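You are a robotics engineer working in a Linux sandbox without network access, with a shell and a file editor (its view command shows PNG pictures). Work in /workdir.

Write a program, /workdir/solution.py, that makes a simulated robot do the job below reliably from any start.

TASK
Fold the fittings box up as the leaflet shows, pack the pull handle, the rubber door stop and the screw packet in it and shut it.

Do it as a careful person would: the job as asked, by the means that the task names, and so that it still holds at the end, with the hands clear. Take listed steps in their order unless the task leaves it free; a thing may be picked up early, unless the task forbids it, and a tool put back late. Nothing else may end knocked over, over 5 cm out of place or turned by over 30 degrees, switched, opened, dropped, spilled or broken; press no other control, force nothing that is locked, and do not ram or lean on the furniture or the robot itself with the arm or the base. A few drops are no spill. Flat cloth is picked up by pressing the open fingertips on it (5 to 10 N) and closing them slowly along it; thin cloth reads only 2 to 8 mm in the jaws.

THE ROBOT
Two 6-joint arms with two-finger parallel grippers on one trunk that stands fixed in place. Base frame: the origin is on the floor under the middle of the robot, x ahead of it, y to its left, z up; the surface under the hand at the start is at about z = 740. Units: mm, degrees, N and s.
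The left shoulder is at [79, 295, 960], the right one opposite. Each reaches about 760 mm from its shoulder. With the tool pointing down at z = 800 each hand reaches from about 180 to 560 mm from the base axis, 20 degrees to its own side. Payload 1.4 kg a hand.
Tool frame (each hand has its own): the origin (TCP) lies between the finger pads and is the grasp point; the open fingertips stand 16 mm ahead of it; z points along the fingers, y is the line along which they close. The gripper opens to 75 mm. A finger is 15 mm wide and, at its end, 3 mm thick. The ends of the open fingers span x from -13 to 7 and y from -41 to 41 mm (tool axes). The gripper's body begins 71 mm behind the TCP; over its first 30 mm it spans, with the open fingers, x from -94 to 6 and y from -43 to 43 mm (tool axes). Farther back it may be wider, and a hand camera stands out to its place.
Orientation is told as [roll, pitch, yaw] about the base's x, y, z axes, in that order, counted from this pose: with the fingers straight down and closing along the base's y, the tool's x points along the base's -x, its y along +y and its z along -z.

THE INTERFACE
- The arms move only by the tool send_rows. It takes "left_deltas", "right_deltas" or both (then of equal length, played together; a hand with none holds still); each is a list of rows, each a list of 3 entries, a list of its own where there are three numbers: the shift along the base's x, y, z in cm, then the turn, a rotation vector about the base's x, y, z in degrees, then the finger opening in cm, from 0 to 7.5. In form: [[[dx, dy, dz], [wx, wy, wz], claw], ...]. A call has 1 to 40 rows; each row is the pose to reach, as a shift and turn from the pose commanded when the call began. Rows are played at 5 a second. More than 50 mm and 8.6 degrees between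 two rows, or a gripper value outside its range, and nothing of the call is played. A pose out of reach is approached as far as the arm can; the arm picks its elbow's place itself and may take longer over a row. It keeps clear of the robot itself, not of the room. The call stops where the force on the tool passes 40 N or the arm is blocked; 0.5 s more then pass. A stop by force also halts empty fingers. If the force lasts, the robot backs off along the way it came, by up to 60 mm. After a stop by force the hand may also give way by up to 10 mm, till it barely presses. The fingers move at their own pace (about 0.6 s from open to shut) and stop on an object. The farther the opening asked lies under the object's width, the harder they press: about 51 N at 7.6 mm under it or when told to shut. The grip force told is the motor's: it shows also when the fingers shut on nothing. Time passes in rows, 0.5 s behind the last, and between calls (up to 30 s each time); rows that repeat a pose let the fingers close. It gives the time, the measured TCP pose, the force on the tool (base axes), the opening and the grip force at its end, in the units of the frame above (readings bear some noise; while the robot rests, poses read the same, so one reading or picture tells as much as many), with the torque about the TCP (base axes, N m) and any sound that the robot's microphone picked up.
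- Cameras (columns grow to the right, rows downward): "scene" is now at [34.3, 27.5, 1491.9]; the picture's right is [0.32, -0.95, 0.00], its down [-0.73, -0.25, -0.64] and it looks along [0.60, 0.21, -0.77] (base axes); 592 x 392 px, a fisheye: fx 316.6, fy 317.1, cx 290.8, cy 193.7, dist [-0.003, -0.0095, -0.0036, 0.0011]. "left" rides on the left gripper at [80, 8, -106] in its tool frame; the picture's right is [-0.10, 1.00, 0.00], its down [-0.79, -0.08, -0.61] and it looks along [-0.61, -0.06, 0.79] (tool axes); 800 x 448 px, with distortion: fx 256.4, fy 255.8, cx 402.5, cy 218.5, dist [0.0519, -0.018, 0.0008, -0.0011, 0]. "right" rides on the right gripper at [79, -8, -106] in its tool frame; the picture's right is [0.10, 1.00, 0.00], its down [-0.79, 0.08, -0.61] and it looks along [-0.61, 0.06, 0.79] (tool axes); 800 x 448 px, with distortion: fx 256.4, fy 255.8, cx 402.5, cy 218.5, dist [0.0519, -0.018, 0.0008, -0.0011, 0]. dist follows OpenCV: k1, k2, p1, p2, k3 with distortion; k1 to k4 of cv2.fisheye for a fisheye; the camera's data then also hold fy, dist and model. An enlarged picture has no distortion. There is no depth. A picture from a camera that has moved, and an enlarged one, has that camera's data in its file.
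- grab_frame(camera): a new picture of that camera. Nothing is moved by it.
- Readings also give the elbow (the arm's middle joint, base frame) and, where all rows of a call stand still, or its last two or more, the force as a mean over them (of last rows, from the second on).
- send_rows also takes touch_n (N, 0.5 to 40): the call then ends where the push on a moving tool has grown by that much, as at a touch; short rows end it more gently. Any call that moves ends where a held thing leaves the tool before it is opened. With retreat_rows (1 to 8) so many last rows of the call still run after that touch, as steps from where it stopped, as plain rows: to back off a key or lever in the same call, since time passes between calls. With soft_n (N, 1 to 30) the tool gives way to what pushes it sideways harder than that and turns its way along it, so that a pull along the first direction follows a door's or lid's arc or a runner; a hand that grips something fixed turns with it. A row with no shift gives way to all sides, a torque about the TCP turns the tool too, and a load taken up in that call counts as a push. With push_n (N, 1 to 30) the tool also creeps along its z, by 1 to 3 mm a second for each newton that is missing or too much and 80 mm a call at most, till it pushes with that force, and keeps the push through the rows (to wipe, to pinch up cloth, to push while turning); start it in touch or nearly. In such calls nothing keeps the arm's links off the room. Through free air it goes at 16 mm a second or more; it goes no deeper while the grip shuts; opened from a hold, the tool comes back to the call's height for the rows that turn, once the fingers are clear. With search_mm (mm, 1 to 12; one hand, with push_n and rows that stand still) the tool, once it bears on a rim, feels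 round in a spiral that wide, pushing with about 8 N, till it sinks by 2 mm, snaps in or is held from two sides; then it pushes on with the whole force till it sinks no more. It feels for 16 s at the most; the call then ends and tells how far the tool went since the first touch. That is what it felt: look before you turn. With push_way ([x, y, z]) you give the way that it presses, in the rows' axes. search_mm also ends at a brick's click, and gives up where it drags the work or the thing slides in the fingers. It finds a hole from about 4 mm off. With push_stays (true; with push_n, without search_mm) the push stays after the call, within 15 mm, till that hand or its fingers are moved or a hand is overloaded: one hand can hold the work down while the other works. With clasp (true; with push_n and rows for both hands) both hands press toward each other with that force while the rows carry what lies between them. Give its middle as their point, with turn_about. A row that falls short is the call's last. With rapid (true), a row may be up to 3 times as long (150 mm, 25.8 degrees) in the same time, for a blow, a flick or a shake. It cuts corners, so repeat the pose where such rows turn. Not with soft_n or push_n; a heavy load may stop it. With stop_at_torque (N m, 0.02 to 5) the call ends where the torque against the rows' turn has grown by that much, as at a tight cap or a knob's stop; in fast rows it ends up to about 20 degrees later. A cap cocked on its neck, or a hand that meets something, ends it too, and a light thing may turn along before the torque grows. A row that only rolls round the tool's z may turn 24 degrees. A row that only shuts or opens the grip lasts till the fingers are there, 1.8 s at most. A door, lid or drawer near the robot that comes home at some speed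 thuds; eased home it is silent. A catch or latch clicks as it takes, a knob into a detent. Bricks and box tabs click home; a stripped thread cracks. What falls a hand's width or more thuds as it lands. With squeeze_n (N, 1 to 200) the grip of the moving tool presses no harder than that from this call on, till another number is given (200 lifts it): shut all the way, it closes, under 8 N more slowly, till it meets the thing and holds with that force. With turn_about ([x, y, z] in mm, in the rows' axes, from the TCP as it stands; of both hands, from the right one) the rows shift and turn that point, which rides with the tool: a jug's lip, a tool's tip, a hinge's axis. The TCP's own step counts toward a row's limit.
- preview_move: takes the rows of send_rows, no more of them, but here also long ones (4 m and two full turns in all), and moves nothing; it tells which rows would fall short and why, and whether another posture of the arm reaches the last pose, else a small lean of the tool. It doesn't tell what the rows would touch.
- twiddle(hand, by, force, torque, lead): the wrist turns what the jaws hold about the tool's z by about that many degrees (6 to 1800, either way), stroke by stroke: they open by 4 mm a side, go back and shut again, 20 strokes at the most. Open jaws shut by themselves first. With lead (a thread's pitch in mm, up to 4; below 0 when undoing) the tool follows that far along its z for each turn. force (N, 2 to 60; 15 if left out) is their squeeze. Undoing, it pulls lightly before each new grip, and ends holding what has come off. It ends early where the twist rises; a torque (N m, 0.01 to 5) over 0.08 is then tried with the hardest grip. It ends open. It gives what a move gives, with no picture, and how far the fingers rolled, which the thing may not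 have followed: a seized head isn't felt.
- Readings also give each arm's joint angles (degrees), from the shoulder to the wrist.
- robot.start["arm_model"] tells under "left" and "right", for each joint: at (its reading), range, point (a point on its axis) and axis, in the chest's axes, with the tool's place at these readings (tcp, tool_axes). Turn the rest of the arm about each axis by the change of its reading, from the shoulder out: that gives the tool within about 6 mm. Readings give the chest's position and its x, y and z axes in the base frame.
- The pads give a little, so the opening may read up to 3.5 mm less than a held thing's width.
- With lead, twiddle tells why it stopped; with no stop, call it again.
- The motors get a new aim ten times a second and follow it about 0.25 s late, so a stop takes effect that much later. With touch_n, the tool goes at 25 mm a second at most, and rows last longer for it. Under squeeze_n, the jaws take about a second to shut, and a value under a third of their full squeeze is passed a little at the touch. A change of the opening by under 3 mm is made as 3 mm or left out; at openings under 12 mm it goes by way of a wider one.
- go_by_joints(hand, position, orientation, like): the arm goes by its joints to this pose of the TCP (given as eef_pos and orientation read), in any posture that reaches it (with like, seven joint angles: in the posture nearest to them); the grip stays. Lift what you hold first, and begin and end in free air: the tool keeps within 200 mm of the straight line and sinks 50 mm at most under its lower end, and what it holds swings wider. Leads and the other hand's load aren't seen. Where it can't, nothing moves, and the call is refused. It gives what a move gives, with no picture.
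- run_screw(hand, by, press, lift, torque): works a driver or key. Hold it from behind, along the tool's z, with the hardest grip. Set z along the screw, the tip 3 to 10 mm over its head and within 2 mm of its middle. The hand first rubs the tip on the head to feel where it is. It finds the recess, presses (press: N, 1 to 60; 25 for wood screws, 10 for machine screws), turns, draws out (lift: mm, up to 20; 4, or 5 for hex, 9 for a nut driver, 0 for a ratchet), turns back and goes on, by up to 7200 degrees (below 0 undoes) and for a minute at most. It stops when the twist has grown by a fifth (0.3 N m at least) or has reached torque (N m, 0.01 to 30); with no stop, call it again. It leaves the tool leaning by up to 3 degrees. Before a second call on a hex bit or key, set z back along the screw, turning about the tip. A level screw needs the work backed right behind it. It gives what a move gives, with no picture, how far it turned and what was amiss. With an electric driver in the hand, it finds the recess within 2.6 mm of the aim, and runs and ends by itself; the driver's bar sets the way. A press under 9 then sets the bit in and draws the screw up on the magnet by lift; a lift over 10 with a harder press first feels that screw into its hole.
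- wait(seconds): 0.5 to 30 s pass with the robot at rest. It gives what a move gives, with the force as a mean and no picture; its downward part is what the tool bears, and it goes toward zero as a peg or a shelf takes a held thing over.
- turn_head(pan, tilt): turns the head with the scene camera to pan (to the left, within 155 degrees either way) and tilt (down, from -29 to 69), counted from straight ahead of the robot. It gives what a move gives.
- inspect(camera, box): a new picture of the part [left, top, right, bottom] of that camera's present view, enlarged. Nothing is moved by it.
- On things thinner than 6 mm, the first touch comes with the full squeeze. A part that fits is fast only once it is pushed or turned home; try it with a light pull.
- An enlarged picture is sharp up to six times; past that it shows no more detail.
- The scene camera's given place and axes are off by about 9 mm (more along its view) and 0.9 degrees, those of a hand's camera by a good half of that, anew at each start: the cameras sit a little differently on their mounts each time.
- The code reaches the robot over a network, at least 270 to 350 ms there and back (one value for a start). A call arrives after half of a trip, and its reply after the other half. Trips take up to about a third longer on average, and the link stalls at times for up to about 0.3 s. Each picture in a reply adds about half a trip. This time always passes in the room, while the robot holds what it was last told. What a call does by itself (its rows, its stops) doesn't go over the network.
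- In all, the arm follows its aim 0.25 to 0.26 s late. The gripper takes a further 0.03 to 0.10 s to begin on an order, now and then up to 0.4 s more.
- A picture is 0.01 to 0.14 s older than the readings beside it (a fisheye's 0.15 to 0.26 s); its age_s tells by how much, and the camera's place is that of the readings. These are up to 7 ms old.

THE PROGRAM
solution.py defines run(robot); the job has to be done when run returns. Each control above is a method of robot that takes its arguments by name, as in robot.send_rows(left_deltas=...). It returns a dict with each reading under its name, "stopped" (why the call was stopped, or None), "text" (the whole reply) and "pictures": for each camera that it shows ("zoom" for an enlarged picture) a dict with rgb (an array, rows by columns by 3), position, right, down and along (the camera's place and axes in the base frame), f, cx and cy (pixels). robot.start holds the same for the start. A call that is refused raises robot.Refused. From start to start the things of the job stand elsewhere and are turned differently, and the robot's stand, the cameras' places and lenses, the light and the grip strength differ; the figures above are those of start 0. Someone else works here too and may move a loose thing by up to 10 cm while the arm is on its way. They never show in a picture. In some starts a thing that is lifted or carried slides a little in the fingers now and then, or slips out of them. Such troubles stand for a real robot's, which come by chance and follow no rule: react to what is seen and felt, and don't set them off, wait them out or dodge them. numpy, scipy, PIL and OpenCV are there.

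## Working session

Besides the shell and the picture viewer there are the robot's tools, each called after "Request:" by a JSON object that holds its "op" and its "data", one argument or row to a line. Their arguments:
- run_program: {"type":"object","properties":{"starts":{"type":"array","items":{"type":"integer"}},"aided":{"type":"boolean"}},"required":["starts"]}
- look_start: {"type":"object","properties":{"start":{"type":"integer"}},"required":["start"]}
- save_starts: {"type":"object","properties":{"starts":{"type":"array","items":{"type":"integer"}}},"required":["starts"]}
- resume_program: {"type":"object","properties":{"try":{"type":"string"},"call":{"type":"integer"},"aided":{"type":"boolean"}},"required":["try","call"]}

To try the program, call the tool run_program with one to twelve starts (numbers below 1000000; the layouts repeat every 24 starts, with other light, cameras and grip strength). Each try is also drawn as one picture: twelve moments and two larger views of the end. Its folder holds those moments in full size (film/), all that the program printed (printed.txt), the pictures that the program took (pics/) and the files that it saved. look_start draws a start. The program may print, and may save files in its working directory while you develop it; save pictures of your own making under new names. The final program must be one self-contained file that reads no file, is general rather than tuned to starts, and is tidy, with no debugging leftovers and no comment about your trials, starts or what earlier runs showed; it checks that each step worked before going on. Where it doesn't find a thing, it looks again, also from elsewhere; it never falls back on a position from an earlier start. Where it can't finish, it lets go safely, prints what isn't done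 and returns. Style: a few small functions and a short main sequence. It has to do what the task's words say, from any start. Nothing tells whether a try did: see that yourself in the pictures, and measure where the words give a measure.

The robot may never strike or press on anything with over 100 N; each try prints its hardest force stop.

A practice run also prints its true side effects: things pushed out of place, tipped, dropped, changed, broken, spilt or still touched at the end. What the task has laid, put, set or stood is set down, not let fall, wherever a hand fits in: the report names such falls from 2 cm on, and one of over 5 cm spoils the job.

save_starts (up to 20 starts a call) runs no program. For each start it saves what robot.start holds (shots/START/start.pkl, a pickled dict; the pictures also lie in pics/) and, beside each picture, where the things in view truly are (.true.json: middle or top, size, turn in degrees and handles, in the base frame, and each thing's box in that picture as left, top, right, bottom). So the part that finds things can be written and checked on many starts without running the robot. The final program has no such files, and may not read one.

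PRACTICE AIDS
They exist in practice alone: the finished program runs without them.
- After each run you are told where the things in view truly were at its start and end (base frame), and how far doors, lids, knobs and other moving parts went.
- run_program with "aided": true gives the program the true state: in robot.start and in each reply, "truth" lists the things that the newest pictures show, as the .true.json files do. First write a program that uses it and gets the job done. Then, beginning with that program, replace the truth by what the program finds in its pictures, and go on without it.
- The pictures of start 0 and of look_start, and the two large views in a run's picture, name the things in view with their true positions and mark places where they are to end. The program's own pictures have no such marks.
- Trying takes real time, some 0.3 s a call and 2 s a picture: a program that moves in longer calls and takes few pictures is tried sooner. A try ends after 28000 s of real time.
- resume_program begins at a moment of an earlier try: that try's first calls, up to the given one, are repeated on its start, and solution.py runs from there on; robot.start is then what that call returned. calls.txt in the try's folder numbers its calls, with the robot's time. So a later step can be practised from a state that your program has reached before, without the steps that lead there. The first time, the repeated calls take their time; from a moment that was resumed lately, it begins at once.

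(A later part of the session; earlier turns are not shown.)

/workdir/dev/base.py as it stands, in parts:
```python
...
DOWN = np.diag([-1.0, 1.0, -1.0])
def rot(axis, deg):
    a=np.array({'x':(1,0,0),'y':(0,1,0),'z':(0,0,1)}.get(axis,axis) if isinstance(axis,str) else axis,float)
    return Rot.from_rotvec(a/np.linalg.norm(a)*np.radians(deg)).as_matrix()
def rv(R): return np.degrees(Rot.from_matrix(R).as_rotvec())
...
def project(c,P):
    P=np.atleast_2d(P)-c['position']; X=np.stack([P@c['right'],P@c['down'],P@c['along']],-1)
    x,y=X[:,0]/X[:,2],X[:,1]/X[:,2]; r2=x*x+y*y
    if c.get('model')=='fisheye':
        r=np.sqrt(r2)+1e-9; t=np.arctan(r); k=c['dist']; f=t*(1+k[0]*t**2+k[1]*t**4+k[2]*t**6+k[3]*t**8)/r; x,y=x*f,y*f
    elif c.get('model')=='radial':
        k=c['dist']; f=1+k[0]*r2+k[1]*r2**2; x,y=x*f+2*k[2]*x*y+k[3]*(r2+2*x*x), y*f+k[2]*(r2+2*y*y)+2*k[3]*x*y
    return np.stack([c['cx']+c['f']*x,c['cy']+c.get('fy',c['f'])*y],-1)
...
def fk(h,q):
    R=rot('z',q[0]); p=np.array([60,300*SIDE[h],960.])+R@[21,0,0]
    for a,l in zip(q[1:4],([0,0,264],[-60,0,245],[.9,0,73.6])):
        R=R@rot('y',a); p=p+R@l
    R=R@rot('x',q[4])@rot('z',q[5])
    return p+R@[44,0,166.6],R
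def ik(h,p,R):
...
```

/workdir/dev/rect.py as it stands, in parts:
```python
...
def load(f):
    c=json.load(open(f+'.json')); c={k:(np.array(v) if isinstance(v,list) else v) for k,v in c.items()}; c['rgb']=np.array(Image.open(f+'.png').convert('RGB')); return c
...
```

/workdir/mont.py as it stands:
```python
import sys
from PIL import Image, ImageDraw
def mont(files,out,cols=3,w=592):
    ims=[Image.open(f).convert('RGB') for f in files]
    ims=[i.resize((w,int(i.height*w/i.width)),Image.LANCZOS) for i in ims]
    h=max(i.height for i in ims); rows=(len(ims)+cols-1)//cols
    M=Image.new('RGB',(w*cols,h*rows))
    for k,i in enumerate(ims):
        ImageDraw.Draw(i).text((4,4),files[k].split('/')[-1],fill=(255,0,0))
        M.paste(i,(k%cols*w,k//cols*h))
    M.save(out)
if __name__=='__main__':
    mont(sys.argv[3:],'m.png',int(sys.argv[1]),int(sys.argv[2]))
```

Request:
{"op": "run_program", "data": {
  "starts": [12,10,46],
  "aided": true
}}

```text
start 12: the program ran to its end; ended at 95 s after 80 calls; force stops 0; side effects: none; picture: runs/005_start12/film.png
truly, at the start (base frame, mm): fittings box middle [447.0, -42.0, 741.0], turned 2.0 degrees; pull handle middle [635.0, 328.0, 750.0], turned 116.0 degrees; fittings box inside top [447.0, -41.0, 743.0], turned 2.0 degrees; rubber door stop middle [421.0, 350.0, 750.0], turned -3.0 degrees; screw packet middle [433.0, -299.0, 750.0], turned 149.0 degrees; fittings box left lid wing middle [324.0, 153.0, 741.0], turned to 0.0 degrees (shut 90.0, open 0.0); fittings box left side middle [321.0, -47.0, 741.0], turned to 0.0 degrees (shut 90.0, open 0.0); fittings box left back ear middle [317.0, 54.0, 741.0], turned to 0.0 degrees (shut 90.0, open 0.0); fittings box left front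 ear middle [325.0, -149.0, 741.0], turned to -0.0 degrees (shut 90.0, open 0.0); fittings box lid middle [440.0, 155.0, 741.0], turned to 0.0 degrees (shut 90.0, open 0.0); fittings box lid flap middle [436.0, 246.0, 741.0], turned to 0.0 degrees (shut 90.0, open 0.0); fittings box back wall middle [443.0, 59.0, 741.0], turned to -0.0 degrees (shut 90.0, open 0.0); fittings box front wall middle [451.0, -144.0, 741.0], turned to -0.0 degrees (shut 90.0, open 0.0); fittings box wall top middle [452.0, -171.0, 741.0], turned to -0.0 degrees (shut 90.0, open 0.0); fittings box inner wall middle [453.0, -199.0, 741.0], turned to -0.0 degrees (shut 90.0, open 0.0); fittings box right lid wing middle [555.0, 162.0, 741.0], turned to 0.0 degrees (shut 90.0, open 0.0)
truly, at the end (base frame, mm): fittings box middle [447.0, -42.0, 741.0], turned 2.0 degrees; pull handle middle [635.0, 328.0, 750.0], turned 116.0 degrees; fittings box inside top [447.0, -41.0, 743.0], turned 2.0 degrees; rubber door stop middle [421.0, 350.0, 750.0], turned -3.0 degrees; screw packet middle [433.0, -299.0, 750.0], turned 149.0 degrees; fittings box left lid wing middle [324.0, 153.0, 741.0], turned to 0.0 degrees (shut 90.0, open 0.0); fittings box inner wall middle [453.0, -199.0, 741.0], turned to -0.0 degrees (shut 90.0, open 0.0); fittings box wall top middle [452.0, -171.0, 741.0], turned to -0.0 degrees (shut 90.0, open 0.0); fittings box front wall middle [451.0, -144.0, 741.0], turned to -0.0 degrees (shut 90.0, open 0.0); fittings box lid middle [440.0, 155.0, 741.0], turned to 0.0 degrees (shut 90.0, open 0.0); fittings box left back ear middle [317.0, 54.0, 741.0], turned to 0.0 degrees (shut 90.0, open 0.0); fittings box right front ear middle [577.0, -140.0, 741.0], turned to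 -0.0 degrees (shut 90.0, open 0.0); fittings box lid flap middle [436.0, 246.0, 741.0], turned to 0.0 degrees (shut 90.0, open 0.0); fittings box back wall middle [443.0, 59.0, 741.0], turned to -0.0 degrees (shut 90.0, open 0.0); fittings box left front ear middle [325.0, -149.0, 741.0], turned to -0.0 degrees (shut 90.0, open 0.0); fittings box right side middle [573.0, -38.0, 741.0], turned to 0.0 degrees (shut 90.0, open 0.0)
truly, parts that move: fittings box left lid wing turns from 90 (shut) to 0 (open) degrees: 0 at the start, 0 to 0 on the way, 0 at the end; fittings box left side turns from 90 (shut) to 0 (open) degrees: 0 at the start, 0 to 0 on the way, 0 at the end; fittings box left back ear turns from 90 (shut) to 0 (open) degrees: 0 at the start, 0 to 0 on the way, 0 at the end; fittings box left front ear turns from 90 (shut) to 0 (open) degrees: -0 at the start, -0 to -0 on the way, -0 at the end; fittings box lid turns from 90 (shut) to 0 (open) degrees: 0 at the start, 0 to 0 on the way, 0 at the end; fittings box lid flap turns from 90 (shut) to 0 (open) degrees: 0 at the start, 0 to 0 on the way, 0 at the end; fittings box back wall turns from 90 (shut) to 0 (open) degrees: -0 at the start, -0 to -0 on the way, -0 at the end; fittings box front wall turns from 90 (shut) to 0 (open) degrees: -0 at the start, -0 to -0 on the way, -0 at the end

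start 10: the program ran to its end; ended at 101 s after 80 calls; force stops 0; side effects: none; picture: runs/005_start10/film.png
truly, at the start (base frame, mm): fittings box middle [383.0, -77.0, 741.0], turned -162.0 degrees; pull handle middle [435.0, 369.0, 750.0], turned -20.0 degrees; fittings box inside top [384.0, -78.0, 743.0], turned -162.0 degrees; rubber door stop middle [229.0, 414.0, 750.0], turned 108.0 degrees; fittings box right side middle [263.0, -115.0, 741.0], turned to 0.0 degrees (shut 90.0, open 0.0); fittings box right back ear middle [294.0, -211.0, 741.0], turned to 0.0 degrees (shut 90.0, open 0.0); fittings box back wall middle [414.0, -173.0, 741.0], turned to -0.0 degrees (shut 90.0, open 0.0); fittings box right front ear middle [232.0, -17.0, 741.0], turned to -0.0 degrees (shut 90.0, open 0.0); fittings box front wall middle [352.0, 20.0, 741.0], turned to -0.0 degrees (shut 90.0, open 0.0); fittings box wall top middle [344.0, 46.0, 741.0], turned to -0.0 degrees (shut 90.0, open 0.0); fittings box inner wall middle [336.0, 73.0, 741.0], turned to -0.0 degrees (shut 90.0, open 0.0); fittings box right lid wing middle [334.0, -303.0, 741.0], turned to 0.0 degrees (shut 90.0, open 0.0); fittings box left side middle [503.0, -38.0, 741.0], turned to 0.0 degrees (shut 90.0, open 0.0); fittings box lid middle [443.0, -265.0, 741.0], turned to 0.0 degrees (shut 90.0, open 0.0); fittings box left back ear middle [534.0, -134.0, 741.0], turned to 0.0 degrees (shut 90.0, open 0.0); fittings box left front ear middle [472.0, 59.0, 741.0], turned to -0.0 degrees (shut 90.0, open 0.0)
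truly, at the end (base frame, mm): fittings box middle [383.0, -77.0, 741.0], turned -162.0 degrees; pull handle middle [435.0, 369.0, 750.0], turned -20.0 degrees; fittings box inside top [384.0, -78.0, 743.0], turned -162.0 degrees; rubber door stop middle [229.0, 414.0, 750.0], turned 108.0 degrees; screw packet middle [755.0, -298.0, 750.0], turned 87.0 degrees; fittings box left lid wing middle [554.0, -233.0, 741.0], turned to 0.0 degrees (shut 90.0, open 0.0); fittings box lid middle [443.0, -265.0, 741.0], turned to 0.0 degrees (shut 90.0, open 0.0); fittings box back wall middle [414.0, -173.0, 741.0], turned to -0.0 degrees (shut 90.0, open 0.0); fittings box left back ear middle [534.0, -134.0, 741.0], turned to 0.0 degrees (shut 90.0, open 0.0); fittings box inner wall middle [336.0, 73.0, 741.0], turned to -0.0 degrees (shut 90.0, open 0.0); fittings box lid flap middle [471.0, -352.0, 741.0], turned to 0.0 degrees (shut 90.0, open 0.0); fittings box wall top middle [344.0, 46.0, 741.0], turned to -0.0 degrees (shut 90.0, open 0.0); fittings box front wall middle [352.0, 20.0, 741.0], turned to -0.0 degrees (shut 90.0, open 0.0); fittings box left front ear middle [472.0, 59.0, 741.0], turned to -0.0 degrees (shut 90.0, open 0.0); fittings box right lid wing middle [334.0, -303.0, 741.0], turned to 0.0 degrees (shut 90.0, open 0.0); fittings box left side middle [503.0, -38.0, 741.0], turned to 0.0 degrees (shut 90.0, open 0.0)
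truly, parts that move: fittings box right side turns from 90 (shut) to 0 (open) degrees: 0 at the start, 0 to 0 on the way, 0 at the end; fittings box right back ear turns from 90 (shut) to 0 (open) degrees: 0 at the start, 0 to 0 on the way, 0 at the end; fittings box back wall turns from 90 (shut) to 0 (open) degrees: -0 at the start, -0 to -0 on the way, -0 at the end; fittings box right front ear turns from 90 (shut) to 0 (open) degrees: -0 at the start, -0 to -0 on the way, -0 at the end; fittings box front wall turns from 90 (shut) to 0 (open) degrees: -0 at the start, -0 to -0 on the way, -0 at the end; fittings box wall top turns from 90 (shut) to 0 (open) degrees: -0 at the start, -0 to -0 on the way, -0 at the end; fittings box inner wall turns from 90 (shut) to 0 (open) degrees: -0 at the start, -0 to -0 on the way, -0 at the end; fittings box right lid wing turns from 90 (shut) to 0 (open) degrees: 0 at the start, 0 to 0 on the way, 0 at the end

start 46: the program ran to its end; ended at 97 s after 80 calls; force stops 0; side effects: none; picture: runs/005_start46/film.png
truly, at the start (base frame, mm): fittings box middle [349.0, -89.0, 741.0], turned 0.0 degrees; pull handle middle [471.0, 269.0, 750.0], turned -55.0 degrees; fittings box inside top [349.0, -87.0, 743.0], turned 0.0 degrees; rubber door stop middle [320.0, 283.0, 750.0], turned 121.0 degrees; screw packet middle [300.0, -382.0, 750.0], turned 68.0 degrees; fittings box front wall middle [350.0, -190.0, 741.0], turned to -0.0 degrees (shut 90.0, open 0.0); fittings box wall top middle [350.0, -218.0, 741.0], turned to -0.0 degrees (shut 90.0, open 0.0); fittings box left front ear middle [224.0, -192.0, 741.0], turned to -0.0 degrees (shut 90.0, open 0.0); fittings box left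 side middle [223.0, -90.0, 741.0], turned to 0.0 degrees (shut 90.0, open 0.0); fittings box inner wall middle [350.0, -246.0, 741.0], turned to -0.0 degrees (shut 90.0, open 0.0); fittings box left lid wing middle [232.0, 111.0, 741.0], turned to 0.0 degrees (shut 90.0, open 0.0); fittings box left back ear middle [223.0, 11.0, 741.0], turned to 0.0 degrees (shut 90.0, open 0.0); fittings box lid middle [348.0, 108.0, 741.0], turned to 0.0 degrees (shut 90.0, open 0.0); fittings box back wall middle [349.0, 12.0, 741.0], turned to -0.0 degrees (shut 90.0, open 0.0); fittings box right front ear middle [476.0, -191.0, 741.0], turned to -0.0 degrees (shut 90.0, open 0.0); fittings box right side middle [475.0, -88.0, 741.0], turned to 0.0 degrees (shut 90.0, open 0.0)
truly, at the end (base frame, mm): fittings box middle [349.0, -89.0, 741.0], turned 0.0 degrees; pull handle middle [471.0, 269.0, 750.0], turned -55.0 degrees; fittings box inside top [349.0, -87.0, 743.0], turned 0.0 degrees; rubber door stop middle [320.0, 283.0, 750.0], turned 121.0 degrees; screw packet middle [300.0, -382.0, 750.0], turned 68.0 degrees; fittings box right front ear middle [476.0, -191.0, 741.0], turned to -0.0 degrees (shut 90.0, open 0.0); fittings box lid flap middle [347.0, 200.0, 741.0], turned to 0.0 degrees (shut 90.0, open 0.0); fittings box lid middle [348.0, 108.0, 741.0], turned to 0.0 degrees (shut 90.0, open 0.0); fittings box left lid wing middle [232.0, 111.0, 741.0], turned to 0.0 degrees (shut 90.0, open 0.0); fittings box right lid wing middle [464.0, 112.0, 741.0], turned to 0.0 degrees (shut 90.0, open 0.0); fittings box right side middle [475.0, -88.0, 741.0], turned to 0.0 degrees (shut 90.0, open 0.0); fittings box wall top middle [350.0, -218.0, 741.0], turned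 to -0.0 degrees (shut 90.0, open 0.0); fittings box inner wall middle [350.0, -246.0, 741.0], turned to -0.0 degrees (shut 90.0, open 0.0); fittings box back wall middle [349.0, 12.0, 741.0], turned to -0.0 degrees (shut 90.0, open 0.0); fittings box front wall middle [350.0, -190.0, 741.0], turned to -0.0 degrees (shut 90.0, open 0.0); box leaflet middle [691.0, -130.0, 873.0], turned -82.0 degrees
truly, parts that move: fittings box front wall turns from 90 (shut) to 0 (open) degrees: -0 at the start, -0 to -0 on the way, -0 at the end; fittings box wall top turns from 90 (shut) to 0 (open) degrees: -0 at the start, -0 to -0 on the way, -0 at the end; fittings box left front ear turns from 90 (shut) to 0 (open) degrees: -0 at the start, -0 to -0 on the way, -0 at the end; fittings box left side turns from 90 (shut) to 0 (open) degrees: 0 at the start, 0 to 0 on the way, 0 at the end; fittings box inner wall turns from 90 (shut) to 0 (open) degrees: -0 at the start, -0 to -0 on the way, -0 at the end; fittings box left lid wing turns from 90 (shut) to 0 (open) degrees: 0 at the start, 0 to 0 on the way, 0 at the end; fittings box left back ear turns from 90 (shut) to 0 (open) degrees: 0 at the start, 0 to 0 on the way, 0 at the end; fittings box lid turns from 90 (shut) to 0 (open) degrees: 0 at the start, 0 to 0 on the way, 0 at the end
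```

```bash
cd /workdir; ls runs; ls runs/*_start12; python3 -c "
import pickle,numpy as np,glob
np.set_printoptions(suppress=True,precision=2,linewidth=200,floatmode='fixed',sign='+')
log,_=pickle.load(open(glob.glob('runs/*_start12/log.pkl')[0],'rb'))
h='right'
for (k0,a),(k,b) in list(zip(log,log[1:]))[:34]:
    print(k[:3],'dq',b[h][1]-a[h][1],'err',b[h][0]-b[h][1])
"; python3 -c "import matplotlib"; python3 -c "import mujoco"; python3 -c "import numba";which gcc g++
```

```text
003_start1
004_start1
005_start10
005_start12
005_start46
calls.txt
film
film.png
log.pkl
pics
printed.txt
solution.py
big dq [-18.90 +35.00 -35.33  -3.15  +4.74 -50.71] err [-0.29 +1.99 -2.49 +0.75 +0.90 -2.16]
wai dq [-0.07 +0.32 -0.98 +0.13 +0.04 -1.17] err [-0.22 +1.68 -1.51 +0.61 +0.86 -0.99]
sma dq [-0.92 -0.07 +0.03 -0.13 -0.09 -0.81] err [-0.30 +0.75 -0.54 -0.26 -0.05 -1.17]
sma dq [-1.06 +0.02 -0.13 -0.04 -0.31 -1.05] err [-0.24 -0.27 +0.59 -1.23 -0.74 -1.12]
sma dq [-0.85 +0.03 +0.81 -0.91 -0.61 -1.04] err [-0.39 -1.31 +0.79 -1.32 -1.13 -1.08]
sma dq [-1.10 -0.13 +0.71 -0.72 -1.03 -0.88] err [-0.29 -2.18 +1.07 -1.60 -1.10 -1.21]
sma dq [-0.89 -0.60 +0.65 -0.82 -0.92 -1.06] err [-0.40 -2.58 +1.42 -1.78 -1.18 -1.15]
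sma dq [-1.11 -1.17 +1.37 -1.09 -1.10 -1.06] err [-0.29 -2.41 +1.05 -1.69 -1.09 -1.08]
big dq [ +3.02 -23.00 +48.07 -49.01  +4.34 -47.52] err [+0.22 -1.66 +0.82 -1.31 +0.08 -0.84]
wai dq [+0.01 -0.02 +0.03 -0.01 +0.00 +0.00] err [+0.22 -1.64 +0.79 -1.30 +0.08 -0.84]
sma dq [-0.23 +0.01 +0.08 -0.06 +0.06 -0.08] err [-0.05 -1.16 +0.21 -0.74 +0.52 -0.27]
sma dq [-0.11 -0.00 -0.07 +0.12 +0.13 +0.03] err [-0.44 -0.65 -0.22 -0.35 +0.89 +0.20]
sma dq [-0.52 +0.07 -0.06 -0.01 +0.54 +0.04] err [-0.43 -0.22 -0.66 +0.15 +0.85 +0.66]
sma dq [-0.59 -0.03 +0.11 -0.10 +0.33 +0.30] err [-0.34 +0.30 -1.27 +0.75 +1.01 +0.86]
sma dq [-0.44 +0.06 -0.13 +0.11 +0.43 +0.29] err [-0.40 +0.75 -1.64 +1.14 +1.08 +1.07]
sma dq [-0.47 +0.03 -0.43 +0.28 +0.67 +0.51] err [-0.43 +1.21 -1.71 +1.36 +0.92 +1.06]
big dq [ +6.41  -3.59  -5.19 +17.85 -14.01 +29.92] err [+0.23 -1.85 -1.19 +1.76 -1.58 +2.02]
wai dq [+0.07 +0.01 -0.05 +0.54 -0.51 +1.21] err [+0.16 -1.86 -1.14 +1.23 -1.07 +0.81]
sma dq [+0.83 +0.00 -0.02 -0.06 +0.08 +0.78] err [+0.33 -0.86 -0.11 +0.28 -0.15 +1.03]
sma dq [+0.98 +0.12 -0.07 +0.07 +0.15 +0.88] err [+0.35 +0.01 +0.96 -0.79 +0.70 +1.15]
sma dq [+1.06 +0.02 +0.66 -0.07 +0.76 +1.02] err [+0.29 +0.99 +1.29 -1.72 +0.94 +1.13]
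sma dq [+1.06 +0.47 +1.40 -1.15 +0.81 +1.12] err [+0.23 +1.53 +0.90 -1.57 +1.13 +1.01]
sma dq [+0.92 +1.19 +0.97 -0.83 +1.14 +0.90] err [+0.31 +1.33 +0.93 -1.74 +0.99 +1.11]
sma dq [+0.88 +0.72 +1.29 -1.32 +0.83 +0.90] err [+0.43 +1.61 +0.64 -1.42 +1.16 +1.21]
big dq [ -8.72  -1.56  -0.37  +7.38 -20.17 +46.69] err [-0.39 -1.75 +0.71 +0.37 -0.85 +0.59]
wai dq [-0.01 -0.03 +0.04 -0.01 -0.00 -0.01] err [-0.38 -1.72 +0.68 +0.38 -0.85 +0.60]
sma dq [+0.14 +0.06 +0.06 -0.07 -0.45 +0.01] err [-0.02 -1.28 +1.12 -0.05 -0.90 +0.09]
sma dq [+0.20 -0.12 +0.66 -0.02 -0.51 -0.13] err [+0.28 -0.67 +0.96 -0.54 -0.88 -0.28]
sma dq [+0.42 +0.09 +0.42 -0.00 -0.39 -0.01] err [+0.36 -0.25 +1.04 -1.03 -0.99 -0.77]
sma dq [+0.63 +0.03 +0.83 -0.18 -0.46 -0.21] err [+0.23 +0.22 +0.70 -1.36 -1.03 -1.06]
sma dq [+0.52 -0.02 +0.44 -0.52 -0.40 -0.47] err [+0.21 +0.74 +0.77 -1.34 -1.13 -1.09]
sma dq [+0.48 +0.05 +0.12 -0.29 -0.51 -0.50] err [+0.23 +1.19 +1.15 -1.54 -1.12 -1.10]
big dq [-15.27 +18.62 -39.35 +23.98 +20.19  -4.52] err [+0.07 +1.74 -1.45 +1.16 +0.93 -0.47]
wai dq [+0.00 -0.04 +0.06 -0.08 +0.12 -0.00] err [+0.06 +1.78 -1.50 +1.24 +0.81 -0.46]Traceback (most recent call last):
  File "<string>", line 1, in <module>
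    import matplotlib
ModuleNotFoundError: No module named 'matplotlib'
Traceback (most recent call last):
  File "<string>", line 1, in <module>
    import numba
ModuleNotFoundError: No module named 'numba'
which: no gcc in (/usr/local/sbin:/usr/local/bin:/usr/sbin:/usr/bin:/sbin:/bin)
which: no g++ in (/usr/local/sbin:/usr/local/bin:/usr/sbin:/usr/bin:/sbin:/bin)
```

```bash
cd /workdir; python3 -c "import mujoco;print(mujoco.__version__)"; cat > dev/fr.py <<'E'
import pickle,numpy as np,glob
from base import *
np.set_printoptions(suppress=True,precision=2,linewidth=200,floatmode='fixed',sign='+')
for f in sorted(glob.glob('../runs/005*/log.pkl')):
  log,_=pickle.load(open(f,'rb'))
  for h in ('left','right'):
    print(f,h,'start err',log[0][1][h][0]-log[0][1][h][2])
    dq=np.array([b[h][1]-a[h][1] for (k0,a),(k,b) in zip(log,log[1:]) if k=='small'])
    e=np.array([b[h][0]-b[h][1] for k,b in log if k=='small'])
    q=np.array([b[h][1] for k,b in log if k=='small'])
    up=np.array([e[dq[:,j]>.4,j].mean() for j in range(6)]); dn=np.array([e[dq[:,j]<-.4,j].mean() for j in range(6)])
    su=np.array([e[dq[:,j]>.4,j].std() for j in range(6)]); sd=np.array([e[dq[:,j]<-.4,j].std() for j in range(6)])
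    print(' half',(up-dn)/2,'bias',(up+dn)/2,'sd',(su+sd)/2)
E
cd dev; python3 fr.py; cd ..; python3 mont.py 3 592 $(ls runs/005_start12/pics/*[tt].png | sed -n 3,14p)
```

```text
3.10.0
../runs/005_start10/log.pkl left start err [-0.01 -0.06 -0.01 +0.04 +0.01 +0.09]
 half [-0.02 +1.58 +0.89 +0.93 +1.30 +0.20] bias [-0.38 -0.01 -0.05 -0.37 +0.19 +0.74] sd [+0.90 +0.27 +0.39 +0.85 +0.46 +0.78]
../runs/005_start10/log.pkl right start err [-0.02 -0.03 +0.19 -0.14 +0.05 -0.01]
 half [+0.24 +1.46 +0.88  +nan +2.02 +1.17] bias [+0.04 -0.26 -0.16  +nan -1.02 -0.36] sd [+0.13 +0.30 +0.64  +nan +1.56 +0.70]
../runs/005_start12/log.pkl left start err [-0.03 -0.05 +0.03 -0.01 -0.08 -0.03]
 half [+0.11 +1.54 +0.88 +1.00 +1.40 +0.31] bias [-0.30 -0.07 +0.12 -0.25 +0.26 +0.59] sd [+0.86 +0.27 +0.45 +0.62 +0.56 +0.68]
../runs/005_start12/log.pkl right start err [-0.07 +0.07 -0.05 +0.02 -0.07 -0.07]
 half [+0.26 +1.57 +1.15  +nan +1.78 +1.38] bias [+0.02 -0.08 -0.56  +nan -0.86 -0.28] sd [+0.16 +0.36 +0.53  +nan +1.44 +0.62]
../runs/005_start46/log.pkl left start err [-0.01 -0.00 +0.07 -0.03 +0.01 +0.08]
 half [+0.17 +1.42 +0.99 +1.01 +1.64 +0.36] bias [-0.30 -0.04 -0.04 -0.18 +0.31 +0.56] sd [+0.84 +0.27 +0.34 +0.56 +0.62 +0.57]
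../runs/005_start46/log.pkl right start err [+0.04 -0.01 +0.08 -0.02 +0.05 +0.05]
 half [+0.42 +1.41 +0.69  +nan +1.79 +1.26] bias [+0.11 -0.11 -0.52  +nan -0.48 -0.26] sd [+0.16 +0.20 +0.76  +nan +1.26 +0.68]/workdir/dev/fr.py:11: RuntimeWarning: Mean of empty slice.
  up=np.array([e[dq[:,j]>.4,j].mean() for j in range(6)]); dn=np.array([e[dq[:,j]<-.4,j].mean() for j in range(6)])
numpy/_core/_methods.py:144: RuntimeWarning: invalid value encountered in scalar divide
  ret = ret.dtype.type(ret / rcount)
numpy/_core/_methods.py:222: RuntimeWarning: Degrees of freedom <= 0 for slice
  ret = _var(a, axis=axis, dtype=dtype, out=out, ddof=ddof,
numpy/_core/_methods.py:180: RuntimeWarning: invalid value encountered in divide
  arrmean = um.true_divide(arrmean, div, out=arrmean,
numpy/_core/_methods.py:214: RuntimeWarning: invalid value encountered in scalar divide
  ret = ret.dtype.type(ret / rcount)
```

View /workdir/m.png

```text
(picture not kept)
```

```bash
cd /workdir/dev; cat > fr.py <<'E'
import pickle,numpy as np,glob,warnings
warnings.simplefilter('ignore')
from base import *
np.set_printoptions(suppress=True,precision=1,linewidth=200,floatmode='fixed',sign='+')
log,_=pickle.load(open('../runs/005_start12/log.pkl','rb'))
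for i in range(8):
    k,b=log[8*i+8]
    for h in b: print(i,h[0],fk(h,b[h][0])[0],b[h][0],b[h][0]-b[h][1])
np.set_printoptions(precision=2)
for f in sorted(glob.glob('../runs/005*/log.pkl')):
  log,_=pickle.load(open(f,'rb'))
  for h in ('left','right'):
    dq=np.array([b[h][1]-a[h][1] for (k0,a),(k,b) in zip(log,log[1:]) if k=='small'])
    e=np.array([b[h][0]-b[h][1] for k,b in log if k=='small'])
    up=np.array([np.median(e[dq[:,j]>.4,j]) for j in range(6)]); dn=np.array([np.median(e[dq[:,j]<-.4,j]) for j in range(6)])
    print(h[0],up,dn)
E
python3 fr.py
```

```text
0 l [+443.0 +264.7 +914.8] [  +6.7   +6.2 +122.2  +14.3  +27.7   -3.2] [+0.5 -1.5 -0.9 +0.8 -1.1 -0.9]
0 r [+499.9 -173.4 +911.2] [+17.6 +44.4 +57.9 +67.6  -0.1 -17.3] [-0.3 -2.4 +1.1 -1.7 -1.1 -1.1]
1 l [+361.2  +98.6 +914.7] [ -43.2   +8.2 +113.9  +36.1   -9.0  +50.2] [-0.5 +1.2 -1.4 -0.9 -1.0 +0.6]
1 r [+517.7 -215.5 +883.7] [ +18.2  +25.1 +102.8  +22.0   +8.4  -61.6] [-0.4 +1.2 -1.7 +1.4 +0.9 +1.1]
2 l [+272.1 +183.1 +898.2] [ -45.5   +1.8 +124.7  +52.3  -14.7  +39.6] [-0.6 -1.7 +1.2 +1.1 -1.3 +0.9]
2 r [+401.0 -107.3 +852.5] [ +31.3  +24.5 +104.1  +34.2   -2.1  -24.7] [+0.4 +1.6 +0.6 -1.4 +1.2 +1.2]
3 l [+305.6  +91.5 +924.6] [ -24.0  +11.1 +110.3  +47.6  +34.0   +4.5] [-0.3 -1.8 +1.1 +0.9 +1.2 +0.8]
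3 r [+337.3  -74.7 +875.5] [ +24.7  +22.5 +106.8  +40.4  -27.3  +18.3] [+0.2 +1.2 +1.1 -1.5 -1.1 -1.1]
4 l [+550.5 +160.8 +874.2] [-20.7 +50.5 +56.8 +59.7  -1.8 +60.4] [+0.4 +1.4 -0.5 -1.4 +1.2 +0.9]
4 r [+541.6 -268.7 +977.5] [ +3.3 +35.7 +58.9 +61.1  +0.9  +8.4] [-0.3 -1.9 -2.2 -1.1 +1.0 -1.1]
5 l [+465.0 +143.9 +876.0] [-28.7 +30.8 +91.2 +38.5 -21.1  -3.3] [+0.4 +0.9 -1.1 +1.2 -1.5 +0.8]
5 r [+307.1 -200.6 +875.8] [  +9.9   -0.4 +130.9  +34.6  -20.8   -5.4] [-0.7 -1.0 +0.6 +1.6 +0.8 -1.2]
6 l [+491.9  +63.0 +842.6] [-35.1 +44.4 +76.4 +40.6  -8.7 +42.1] [-3.2 +4.4 -3.9 +4.2 +4.5 +4.1]
6 r [+492.1  -58.2 +963.0] [+28.8 +29.3 +74.7 +43.1  -2.7  -5.5] [+3.2 -3.9 -4.3 -4.0 +3.7 -3.8]
7 l [+328.5 +120.5 +867.3] [ -36.8   +5.9 +125.5  +25.9   -6.8   -3.5] [-4.4 +1.9 +1.3 -2.8 +3.9 +1.5]
7 r [+519.4 -206.7 +925.9] [ +6.0 +27.7 +85.1 +44.8 -28.7 -66.2] [+0.2 -5.7 -1.0 -2.2 -7.5 -4.1]
l [+0.38 +1.60 +0.85 +1.28 +1.23 +0.89] [-0.39 -1.62 -1.14 -1.26 -1.12 +1.69]
r [+0.29 +1.16 +0.93  +nan +0.96 +0.81] [-0.23 -1.58 -0.98 -1.42 -1.14 -0.89]
l [+0.41 +1.46 +1.10 +0.99 +1.23 +0.87] [-0.41 -1.58 -0.93 -1.27 -1.11 +0.27]
r [+0.23 +1.53 +0.79  +nan +0.90 +1.11] [-0.31 -1.58 -1.67 -1.42 -1.12 -1.12]
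l [+0.43 +1.45 +0.93 +1.14 +1.39 +0.89] [-0.43 -1.46 -1.14 -1.23 -1.35 +0.28]
r [+0.51 +1.31 +0.71  +nan +1.33 +0.99] [-0.35 -1.27 -1.18 -1.42 -1.21 -0.90]
```

```bash
cd /workdir/dev; cat > reg.py <<'E'
import pickle,numpy as np,glob,warnings
from base import *
np.set_printoptions(suppress=True,precision=2,linewidth=200,floatmode='fixed',sign='+')
def jac(h,q):
    p,R=fk(h,q); J=[]
    for j in range(6):
        p2,R2=fk(h,q+np.eye(6)[j]*.01); J.append(np.r_[(p2-p)/1000,np.radians(rv(R2@R.T))]/np.radians(.01))
    return np.array(J).T
for f in sorted(glob.glob('../runs/005*/log.pkl')):
  log,_=pickle.load(open(f,'rb'))
  for h in ('left','right'):
    E=np.array([np.radians(b[h][0]-b[h][1]) for k,b in log[:48]]); T=np.array([-jac(h,b[h][1]).T@np.r_[b[h][3],b[h][4]] for k,b in log[:48]])
    k=(E*T).sum(0)/(E*E).sum(0); print(h[0],k,(T-k*E).std(0),T.std(0))
E
python3 reg.py
cat > mov.py <<'E'
BAND=np.array([.37,1.5,1.0,1.25,1.12,.95])
KP=np.array([80,80,80,10,10,10.])
TIP=np.array([3,0,16.])
def jac(h,q):
    def tip(q):
        p,R=fk(h,q); return p+R@TIP
    return np.array([(tip(q+e*.01)-tip(q))/1000/np.radians(.01) for e in np.eye(6)]).T
class Arms:
    def __init__(s,robot):
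        s.r=robot; s.last=robot.start; s.H=('left','right')
        s.cmd={h:s.q(h) for h in s.H}; s.aim={h:[*s.tip(h),s.last[h+'_finger_gap'],np.zeros(3)] for h in s.H}
        s.sg={h:np.zeros(6) for h in s.H}; s.O=np.zeros(3); s.B=np.eye(3)
    def read(s,h):
        return np.array(s.last[h+'_eef_pos'],float), Rot.from_euler('xyz',s.last[h+'_orientation'],degrees=True).as_matrix()@DOWN
    def q(s,h): return ik(h,*s.read(h))
    def tip(s,h):
        p,R=s.read(h); return p+R@TIP,R
    def go(s,step=30,turn=6,hold=0,**kw):
        ways={h:kw.pop(h) for h in s.H if h in kw}
        ways={h:(w if isinstance(w,list) else [w]) for h,w in ways.items()}
        cur={h:list(s.aim[h]) for h in ways}; rows={h:[] for h in ways}
        for i in range(max(map(len,ways.values()))):
            nxt={}
            for h,w in ways.items():
                t=w[min(i,len(w)-1)]
                nxt[h]=[s.O+s.B@t['p'] if 'p' in t else cur[h][0], s.B@t['R'] if 'R' in t else cur[h][1], t.get('g',cur[h][2]), s.B@t.get('f',np.zeros(3))]
            n=int(np.ceil(max(1,*[max(np.linalg.norm(nxt[h][0]-cur[h][0])/step,np.linalg.norm(rv(nxt[h][1]@cur[h][1].T))/turn,np.linalg.norm(nxt[h][3]-cur[h][3])/4) for h in ways])))
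            for h in ways:
                d=np.radians(rv(nxt[h][1]@cur[h][1].T))
                for k in range(1,n+1):
                    w=[a+(b-a)*k/n for a,b in zip(cur[h],nxt[h])]; w[1]=Rot.from_rotvec(d*k/n).as_matrix()@cur[h][1]; rows[h].append(w)
            cur=nxt
        out={}
        for h in ways:
            q0=s.q(h); out[h]=[]; c0=s.cmd[h]
            for p,R,g,f in rows[h]:
                q=ik(h,p-R@TIP,R)
                if q[2]<16 or abs(q[3])>86 or abs(q[4])>86 or abs(q[5])>116: print('REACH',h,q)
                s.sg[h]=np.clip(s.sg[h]+(q-q0)/.1,-1,1); q0=q
                c=q+BAND*s.sg[h]+np.degrees(jac(h,q).T@f/KP)
                out[h].append((c,g))
            s.aim[h]=cur[h]
        # split rows that are too long
        seq=[]; prev={h:s.cmd[h] for h in ways}
        for k in range(len(out[h])):
            n=1
            for h in ways:
                (p0,R0),(p1,R1)=fk(h,prev[h]),fk(h,out[h][k][0]); n=max(n,int(np.ceil(max(np.linalg.norm(p1-p0)/48,np.linalg.norm(rv(R1@R0.T))/8.3))))
            for i in range(1,n+1): seq.append({h:(prev[h]+(out[h][k][0]-prev[h])*i/n,out[h][k][1]) for h in ways})
            prev={h:out[h][k][0] for h in ways}
        seq+=[seq[-1]]*hold
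        for a in range(0,len(seq),40):
            args={}
            for h in ways:
                p0,R0=fk(h,s.cmd[h]); args[h+'_deltas']=[]
                for row in seq[a:a+40]:
                    p,R=fk(h,row[h][0]); args[h+'_deltas'].append([list((p-p0)/10),list(rv(R@R0.T)),float(np.clip(row[h][1]/10,0,7.5))])
                s.cmd[h]=row[h][0]
            s.last=s.r.send_rows(**args,**kw)
            extra=[l for l in s.last['text'].split('\n') if not l.startswith(('t:','left_','right_','chest','head','truth')) and 'joints allow' not in l]
            if extra or s.last['stopped']: print('NOTE',s.last['stopped'],extra)
        return s.last
    def show(s,h,tag=''):
        p,R=s.tip(h)
        print(f"{tag} t={s.last['t']} {h[0]} p={s.B.T@(p-s.O)} dp={s.B.T@(p-s.aim[h][0])} dr={rv(R@s.aim[h][1].T)} F={s.B.T@np.array(s.last[h+'_force'])} gap={s.last[h+'_finger_gap']}")
    def truth(s,cam='scene',zoom=None,w=60,tag=''):
        r=s.r.grab_frame(camera=cam)
        T={t['name']:t for t in r['truth']}
        if zoom is not None:
            u=project(r['pictures'][cam],s.O+s.B@zoom)[0]; s.r.inspect(camera=cam,box=[int(u[0]-w),int(u[1]-w),int(u[0]+w),int(u[1]+w)])
        b=T.get('fittings box',{})
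        print('  T',tag,b.get('centre'),b.get('yaw'),b.get('tilt'),{''.join(w[0] for w in n.split()[2:]):round(t['now']) for n,t in sorted(T.items()) if 'now' in t and n.startswith('fitt') and abs(t['now'])>0.5})
        return T
    def frame(s,T):
        b=T['fittings box']; s.O=np.array([*b['centre'][:2],740.]); s.B=rot('z',b['yaw'])
def W(p=None,R=None,g=None,f=None):
    return {k:np.array(v,float) for k,v in dict(p=p,R=R,g=g,f=f).items() if v is not None}
def ori(yaw,tx=0,ty=0):
    "camera on the side opposite to heading yaw; tip leaning tx toward +x and ty toward +y"
    d=np.array([np.tan(np.radians(tx)),np.tan(np.radians(ty)),-1]); d/=np.linalg.norm(d)
    ax=np.cross([0,0,-1],d); n=np.linalg.norm(ax)
    return (rot(ax,np.degrees(np.arcsin(n))) if n>1e-9 else np.eye(3))@rot('z',yaw)@DOWN
def cs(a): return np.cos(np.radians(a)),np.sin(np.radians(a))
E
cat > e3.py <<'E'
def run(robot):
    b=Arms(robot); robot.turn_head(pan=-10,tilt=65); b.frame(b.truth())
    print(robot.preview_move(right_deltas=[[[0,0,0],[0,0,0],7.5],[[50,0,0],[0,0,0],7.5]])['text'])
    b.go(left=W([0,70,100],ori(-70,0,-25),75),right=W([-170,-40,100],ori(90,30,20),0)); b.show('left'); b.show('right')
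    b.go(left=W([0,50,25],ori(-90,0,-25)),right=W([-170,-40,25])); b.show('left'); b.show('right')
    b.go(left=W(),right=W()); b.show('left'); b.show('right')
    b.go(step=8,left=[W([0,50,2]),W(f=[0,0,-15])],right=[W([-170,-40,0]),W(f=[0,0,-2])]); b.show('left'); b.show('right')
    b.truth('right')
    b.go(step=5,right=[W([-150,-40,0],f=[0,0,-1]),W(f=[3,0,0])]); b.show('right'); b.truth('right')
    def arc(a,r): c,s=cs(a); return [-101.5-r*c-4*s,-40,r*s]
    b.go(step=4,right=[W(arc(a,50),f=[3,0,0]) for a in (5,10,15,20)]); b.show('right'); b.truth('right')
    b.go(step=4,right=[W(arc(a,r),f=[f,0,0]) for a,r,f in ((25,44,2),(30,38,1),(40,36,0))]); b.show('right'); b.truth('right')
    for top in (60,90,110,130,150):
        b.go(step=8,right=[W(arc(a,36),ori(90,max(30,a-95),20)) for a in range(40,top+1,10)]); b.show('right',top); b.truth('right')
        b.go(step=8,right=[W(arc(a,36),ori(90,max(30,a-95),20)) for a in range(top,19,-10)]); b.truth('right')
        robot.wait(seconds=10); b.truth('right')
    robot.wait(seconds=30); b.truth('scene',zoom=[0,0,0])
E
cd ..; cat dev/base.py dev/mov.py dev/e3.py > solution.py
```

```text
l [+27.34  -7.34 +64.12 +14.19  +0.33  +6.23] [+0.33 +0.49 +0.44 +0.78 +0.15 +0.11] [+0.38 +0.52 +1.12 +0.84 +0.15 +0.13]
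r [+16.99  -3.26 +58.69 -21.52  +2.36  +1.44] [+0.31 +0.61 +0.58 +0.76 +0.12 +0.06] [+0.33 +0.62 +1.16 +0.87 +0.13 +0.07]
l [+27.59  -7.97 +70.40 +15.33  +0.61  +5.62] [+0.33 +0.49 +0.48 +0.82 +0.15 +0.11] [+0.39 +0.51 +1.19 +0.86 +0.15 +0.12]
r [ +6.55  -3.17 +52.81 -23.03  +4.20  +1.91] [+0.28 +0.65 +0.57 +0.80 +0.11 +0.07] [+0.29 +0.66 +1.23 +0.90 +0.13 +0.08]
l [+17.39  -9.20 +67.88 +18.98  +1.76  +6.09] [+0.33 +0.51 +0.58 +0.80 +0.10 +0.11] [+0.36 +0.54 +1.22 +0.88 +0.11 +0.13]
r [+16.40  -3.00 +62.89 -20.62  +4.01  +1.74] [+0.32 +0.63 +0.59 +0.78 +0.12 +0.07] [+0.35 +0.64 +1.20 +0.88 +0.15 +0.07]
```

Request:
{"op": "run_program", "data": {
  "starts": [12],
  "aided": true
}}

```text
start 12: the program ran to its end; ended at 140 s after 47 calls; force stops 1, the hardest at 44 N; side effects: fit box is still touched; picture: runs/006_start12/film.png
truly, at the start (base frame, mm): fittings box middle [447.0, -42.0, 741.0], turned 2.0 degrees; pull handle middle [635.0, 328.0, 750.0], turned 116.0 degrees; fittings box inside top [447.0, -41.0, 743.0], turned 2.0 degrees; rubber door stop middle [421.0, 350.0, 750.0], turned -3.0 degrees; screw packet middle [433.0, -299.0, 750.0], turned 149.0 degrees; fittings box left lid wing middle [324.0, 153.0, 741.0], turned to 0.0 degrees (shut 90.0, open 0.0); fittings box left side middle [321.0, -47.0, 741.0], turned to 0.0 degrees (shut 90.0, open 0.0); fittings box left back ear middle [317.0, 54.0, 741.0], turned to 0.0 degrees (shut 90.0, open 0.0); fittings box left front ear middle [325.0, -149.0, 741.0], turned to -0.0 degrees (shut 90.0, open 0.0); fittings box lid middle [440.0, 155.0, 741.0], turned to 0.0 degrees (shut 90.0, open 0.0); fittings box lid flap middle [436.0, 246.0, 741.0], turned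 to 0.0 degrees (shut 90.0, open 0.0); fittings box back wall middle [443.0, 59.0, 741.0], turned to -0.0 degrees (shut 90.0, open 0.0); fittings box front wall middle [451.0, -144.0, 741.0], turned to -0.0 degrees (shut 90.0, open 0.0); fittings box wall top middle [452.0, -171.0, 741.0], turned to -0.0 degrees (shut 90.0, open 0.0); fittings box inner wall middle [453.0, -199.0, 741.0], turned to -0.0 degrees (shut 90.0, open 0.0); fittings box right lid wing middle [555.0, 162.0, 741.0], turned to 0.0 degrees (shut 90.0, open 0.0)
truly, at the end (base frame, mm): fittings box middle [448.0, -43.0, 741.0], turned 2.0 degrees; pull handle middle [635.0, 328.0, 750.0], turned 116.0 degrees; fittings box inside top [448.0, -42.0, 743.0], turned 2.0 degrees; rubber door stop middle [421.0, 350.0, 750.0], turned -3.0 degrees; screw packet middle [433.0, -299.0, 750.0], turned 149.0 degrees; fittings box back wall middle [444.0, 58.0, 741.0], turned to 0.0 degrees (shut 90.0, open 0.0); fittings box left front ear middle [326.0, -150.0, 742.0], turned to 0.0 degrees (shut 90.0, open 0.0); fittings box left side middle [322.0, -48.0, 742.0], turned to 0.0 degrees (shut 90.0, open 0.0); fittings box right back ear middle [570.0, 62.0, 742.0], turned to 0.0 degrees (shut 90.0, open 0.0); fittings box lid middle [441.0, 154.0, 741.0], turned to -0.0 degrees (shut 90.0, open 0.0); fittings box left back ear middle [318.0, 53.0, 742.0], turned to 0.0 degrees (shut 90.0, open 0.0); fittings box right side middle [574.0, -38.0, 741.0], turned to 0.0 degrees (shut 90.0, open 0.0); fittings box front wall middle [452.0, -144.0, 741.0], turned to -0.0 degrees (shut 90.0, open 0.0); fittings box right lid wing middle [556.0, 161.0, 741.0], turned to 0.0 degrees (shut 90.0, open 0.0);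 fittings box left lid wing middle [325.0, 153.0, 741.0], turned to 0.0 degrees (shut 90.0, open 0.0); fittings box wall top middle [453.0, -172.0, 741.0], turned to -0.0 degrees (shut 90.0, open 0.0)
truly, parts that move: fittings box left lid wing turns from 90 (shut) to 0 (open) degrees: 0 at the start, 0 to 0 on the way, 0 at the end; fittings box left side turns from 90 (shut) to 0 (open) degrees: 0 at the start, 0 to 0 on the way, 0 at the end; fittings box left back ear turns from 90 (shut) to 0 (open) degrees: 0 at the start, 0 to 0 on the way, 0 at the end; fittings box left front ear turns from 90 (shut) to 0 (open) degrees: -0 at the start, -0 to -0 on the way, 0 at the end; fittings box lid turns from 90 (shut) to 0 (open) degrees: 0 at the start, 0 to 0 on the way, -0 at the end; fittings box lid flap turns from 90 (shut) to 0 (open) degrees: 0 at the start, 0 to 0 on the way, 0 at the end; fittings box back wall turns from 90 (shut) to 0 (open) degrees: -0 at the start, -0 to -0 on the way, 0 at the end; fittings box front wall turns from 90 (shut) to 0 (open) degrees: -0 at the start, -0 to -0 on the way, -0 at the end
n row 5 (right hand): the force on the tool passed its limit at 44 N (the readings are from after the stop); the commanded pose is now the measured one ['stops so far: 1, the hardest at 44 N', 'stopped in row 5 (right hand): the force on the tool passed its limit at 44 N (the readings are from after the stop); the commanded pose is now the measured one']
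 t=13.6 r p=[-170.   -46.5    2.4] dp=[-20.   -6.5   2.4] dr=[-2.6  1.   0.9] F=[0.1 0.5 1.1] gap=0.0
  T  [447.0, -43.0, 741.0] 2.0 0 {}
NOTE None ['stops so far: 1, the hardest at 44 N']
 t=16.4 r p=[-166.2  -41.4   27.5] dp=[-16.4  -1.4  10.4] dr=[-0.2 -0.2  0.4] F=[-0.5  1.4 -3.2] gap=0.0
  T  [447.0, -43.0, 741.0] 2.0 0 {}
NOTE None ['stops so far: 1, the hardest at 44 N']
 t=18.9 r p=[-168.1  -50.6   20.5] dp=[-36.4 -10.6  -2.7] dr=[-2.1  3.5  1. ] F=[-0.8 -0.5 -3.3] gap=0.0
  T  [447.0, -43.0, 741.0] 2.0 0 {}
NOTE None ['stops so far: 1, the hardest at 44 N']
60 t=20.8 r p=[-159.1  -49.8   28.7] dp=[-36.1  -9.8  -2.4] dr=[-1.9  3.6  1.1] F=[-0.8  1.  -2.8] gap=0.0
  T  [447.0, -43.0, 741.0] 2.0 0 {}
NOTE None ['stops so far: 1, the hardest at 44 N']
  T  [447.0, -43.0, 741.0] 2.0 0 {}
  T  [447.0, -43.0, 741.0] 2.0 0 {}
NOTE None ['stops so far: 1, the hardest at 44 N']
90 t=36.9 r p=[-144.5  -53.7   27.5] dp=[-39.  -13.7  -8.5] dr=[-2.6  4.3  0.7] F=[-2.4 -2.2  1.4] gap=0.0
  T  [447.0, -43.0, 741.0] 2.0 0 {}
NOTE None ['stops so far: 1, the hardest at 44 N']
  T  [447.0, -43.0, 741.0] 2.0 0 {}
  T  [447.0, -43.0, 741.0] 2.0 0 {}
NOTE None ['stops so far: 1, the hardest at 44 N']
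110 t=54.1 r p=[-133.1  -53.3   25.6] dp=[-40.1 -13.3  -8.2] dr=[-2.8  4.3  0.9] F=[-2.5 -2.6  1.9] gap=0.0
  T  [448.0, -43.0, 741.0] 2.0 0 {}
NOTE None ['stops so far: 1, the hardest at 44 N']
  T  [448.0, -43.0, 741.0] 2.0 0 {}
  T  [448.0, -43.0, 741.0] 2.0 0 {}
NOTE None ['stops so far: 1, the hardest at 44 N']
130 t=72.3 r p=[-122.4  -55.7   17.7] dp=[-41.  -15.7  -9.9] dr=[-3.4  4.8  0.5] F=[ 0.5 -0.1  3.1] gap=0.0
  T  [448.0, -43.0, 741.0] 2.0 0 {}
NOTE None ['stops so far: 1, the hardest at 44 N']
  T  [448.0, -43.0, 741.0] 2.0 0 {}
  T  [448.0, -43.0, 741.0] 2.0 0 {}
NOTE None ['stops so far: 1, the hardest at 44 N']
150 t=91.4 r p=[-118.   -58.5    4. ] dp=[-45.7 -18.5 -14. ] dr=[-4.2  7.1  0.3] F=[0.3 1.1 1.3] gap=0.0
  T  [448.0, -43.0, 741.0] 2.0 0 {}
NOTE None ['stops so far: 1, the hardest at 44 N']
  T  [448.0, -43.0, 741.0] 2.0 0 {}
  T  [448.0, -43.0, 741.0] 2.0 0 {}
  T  [448.0, -43.0, 741.0] 2.0 0 {}
```

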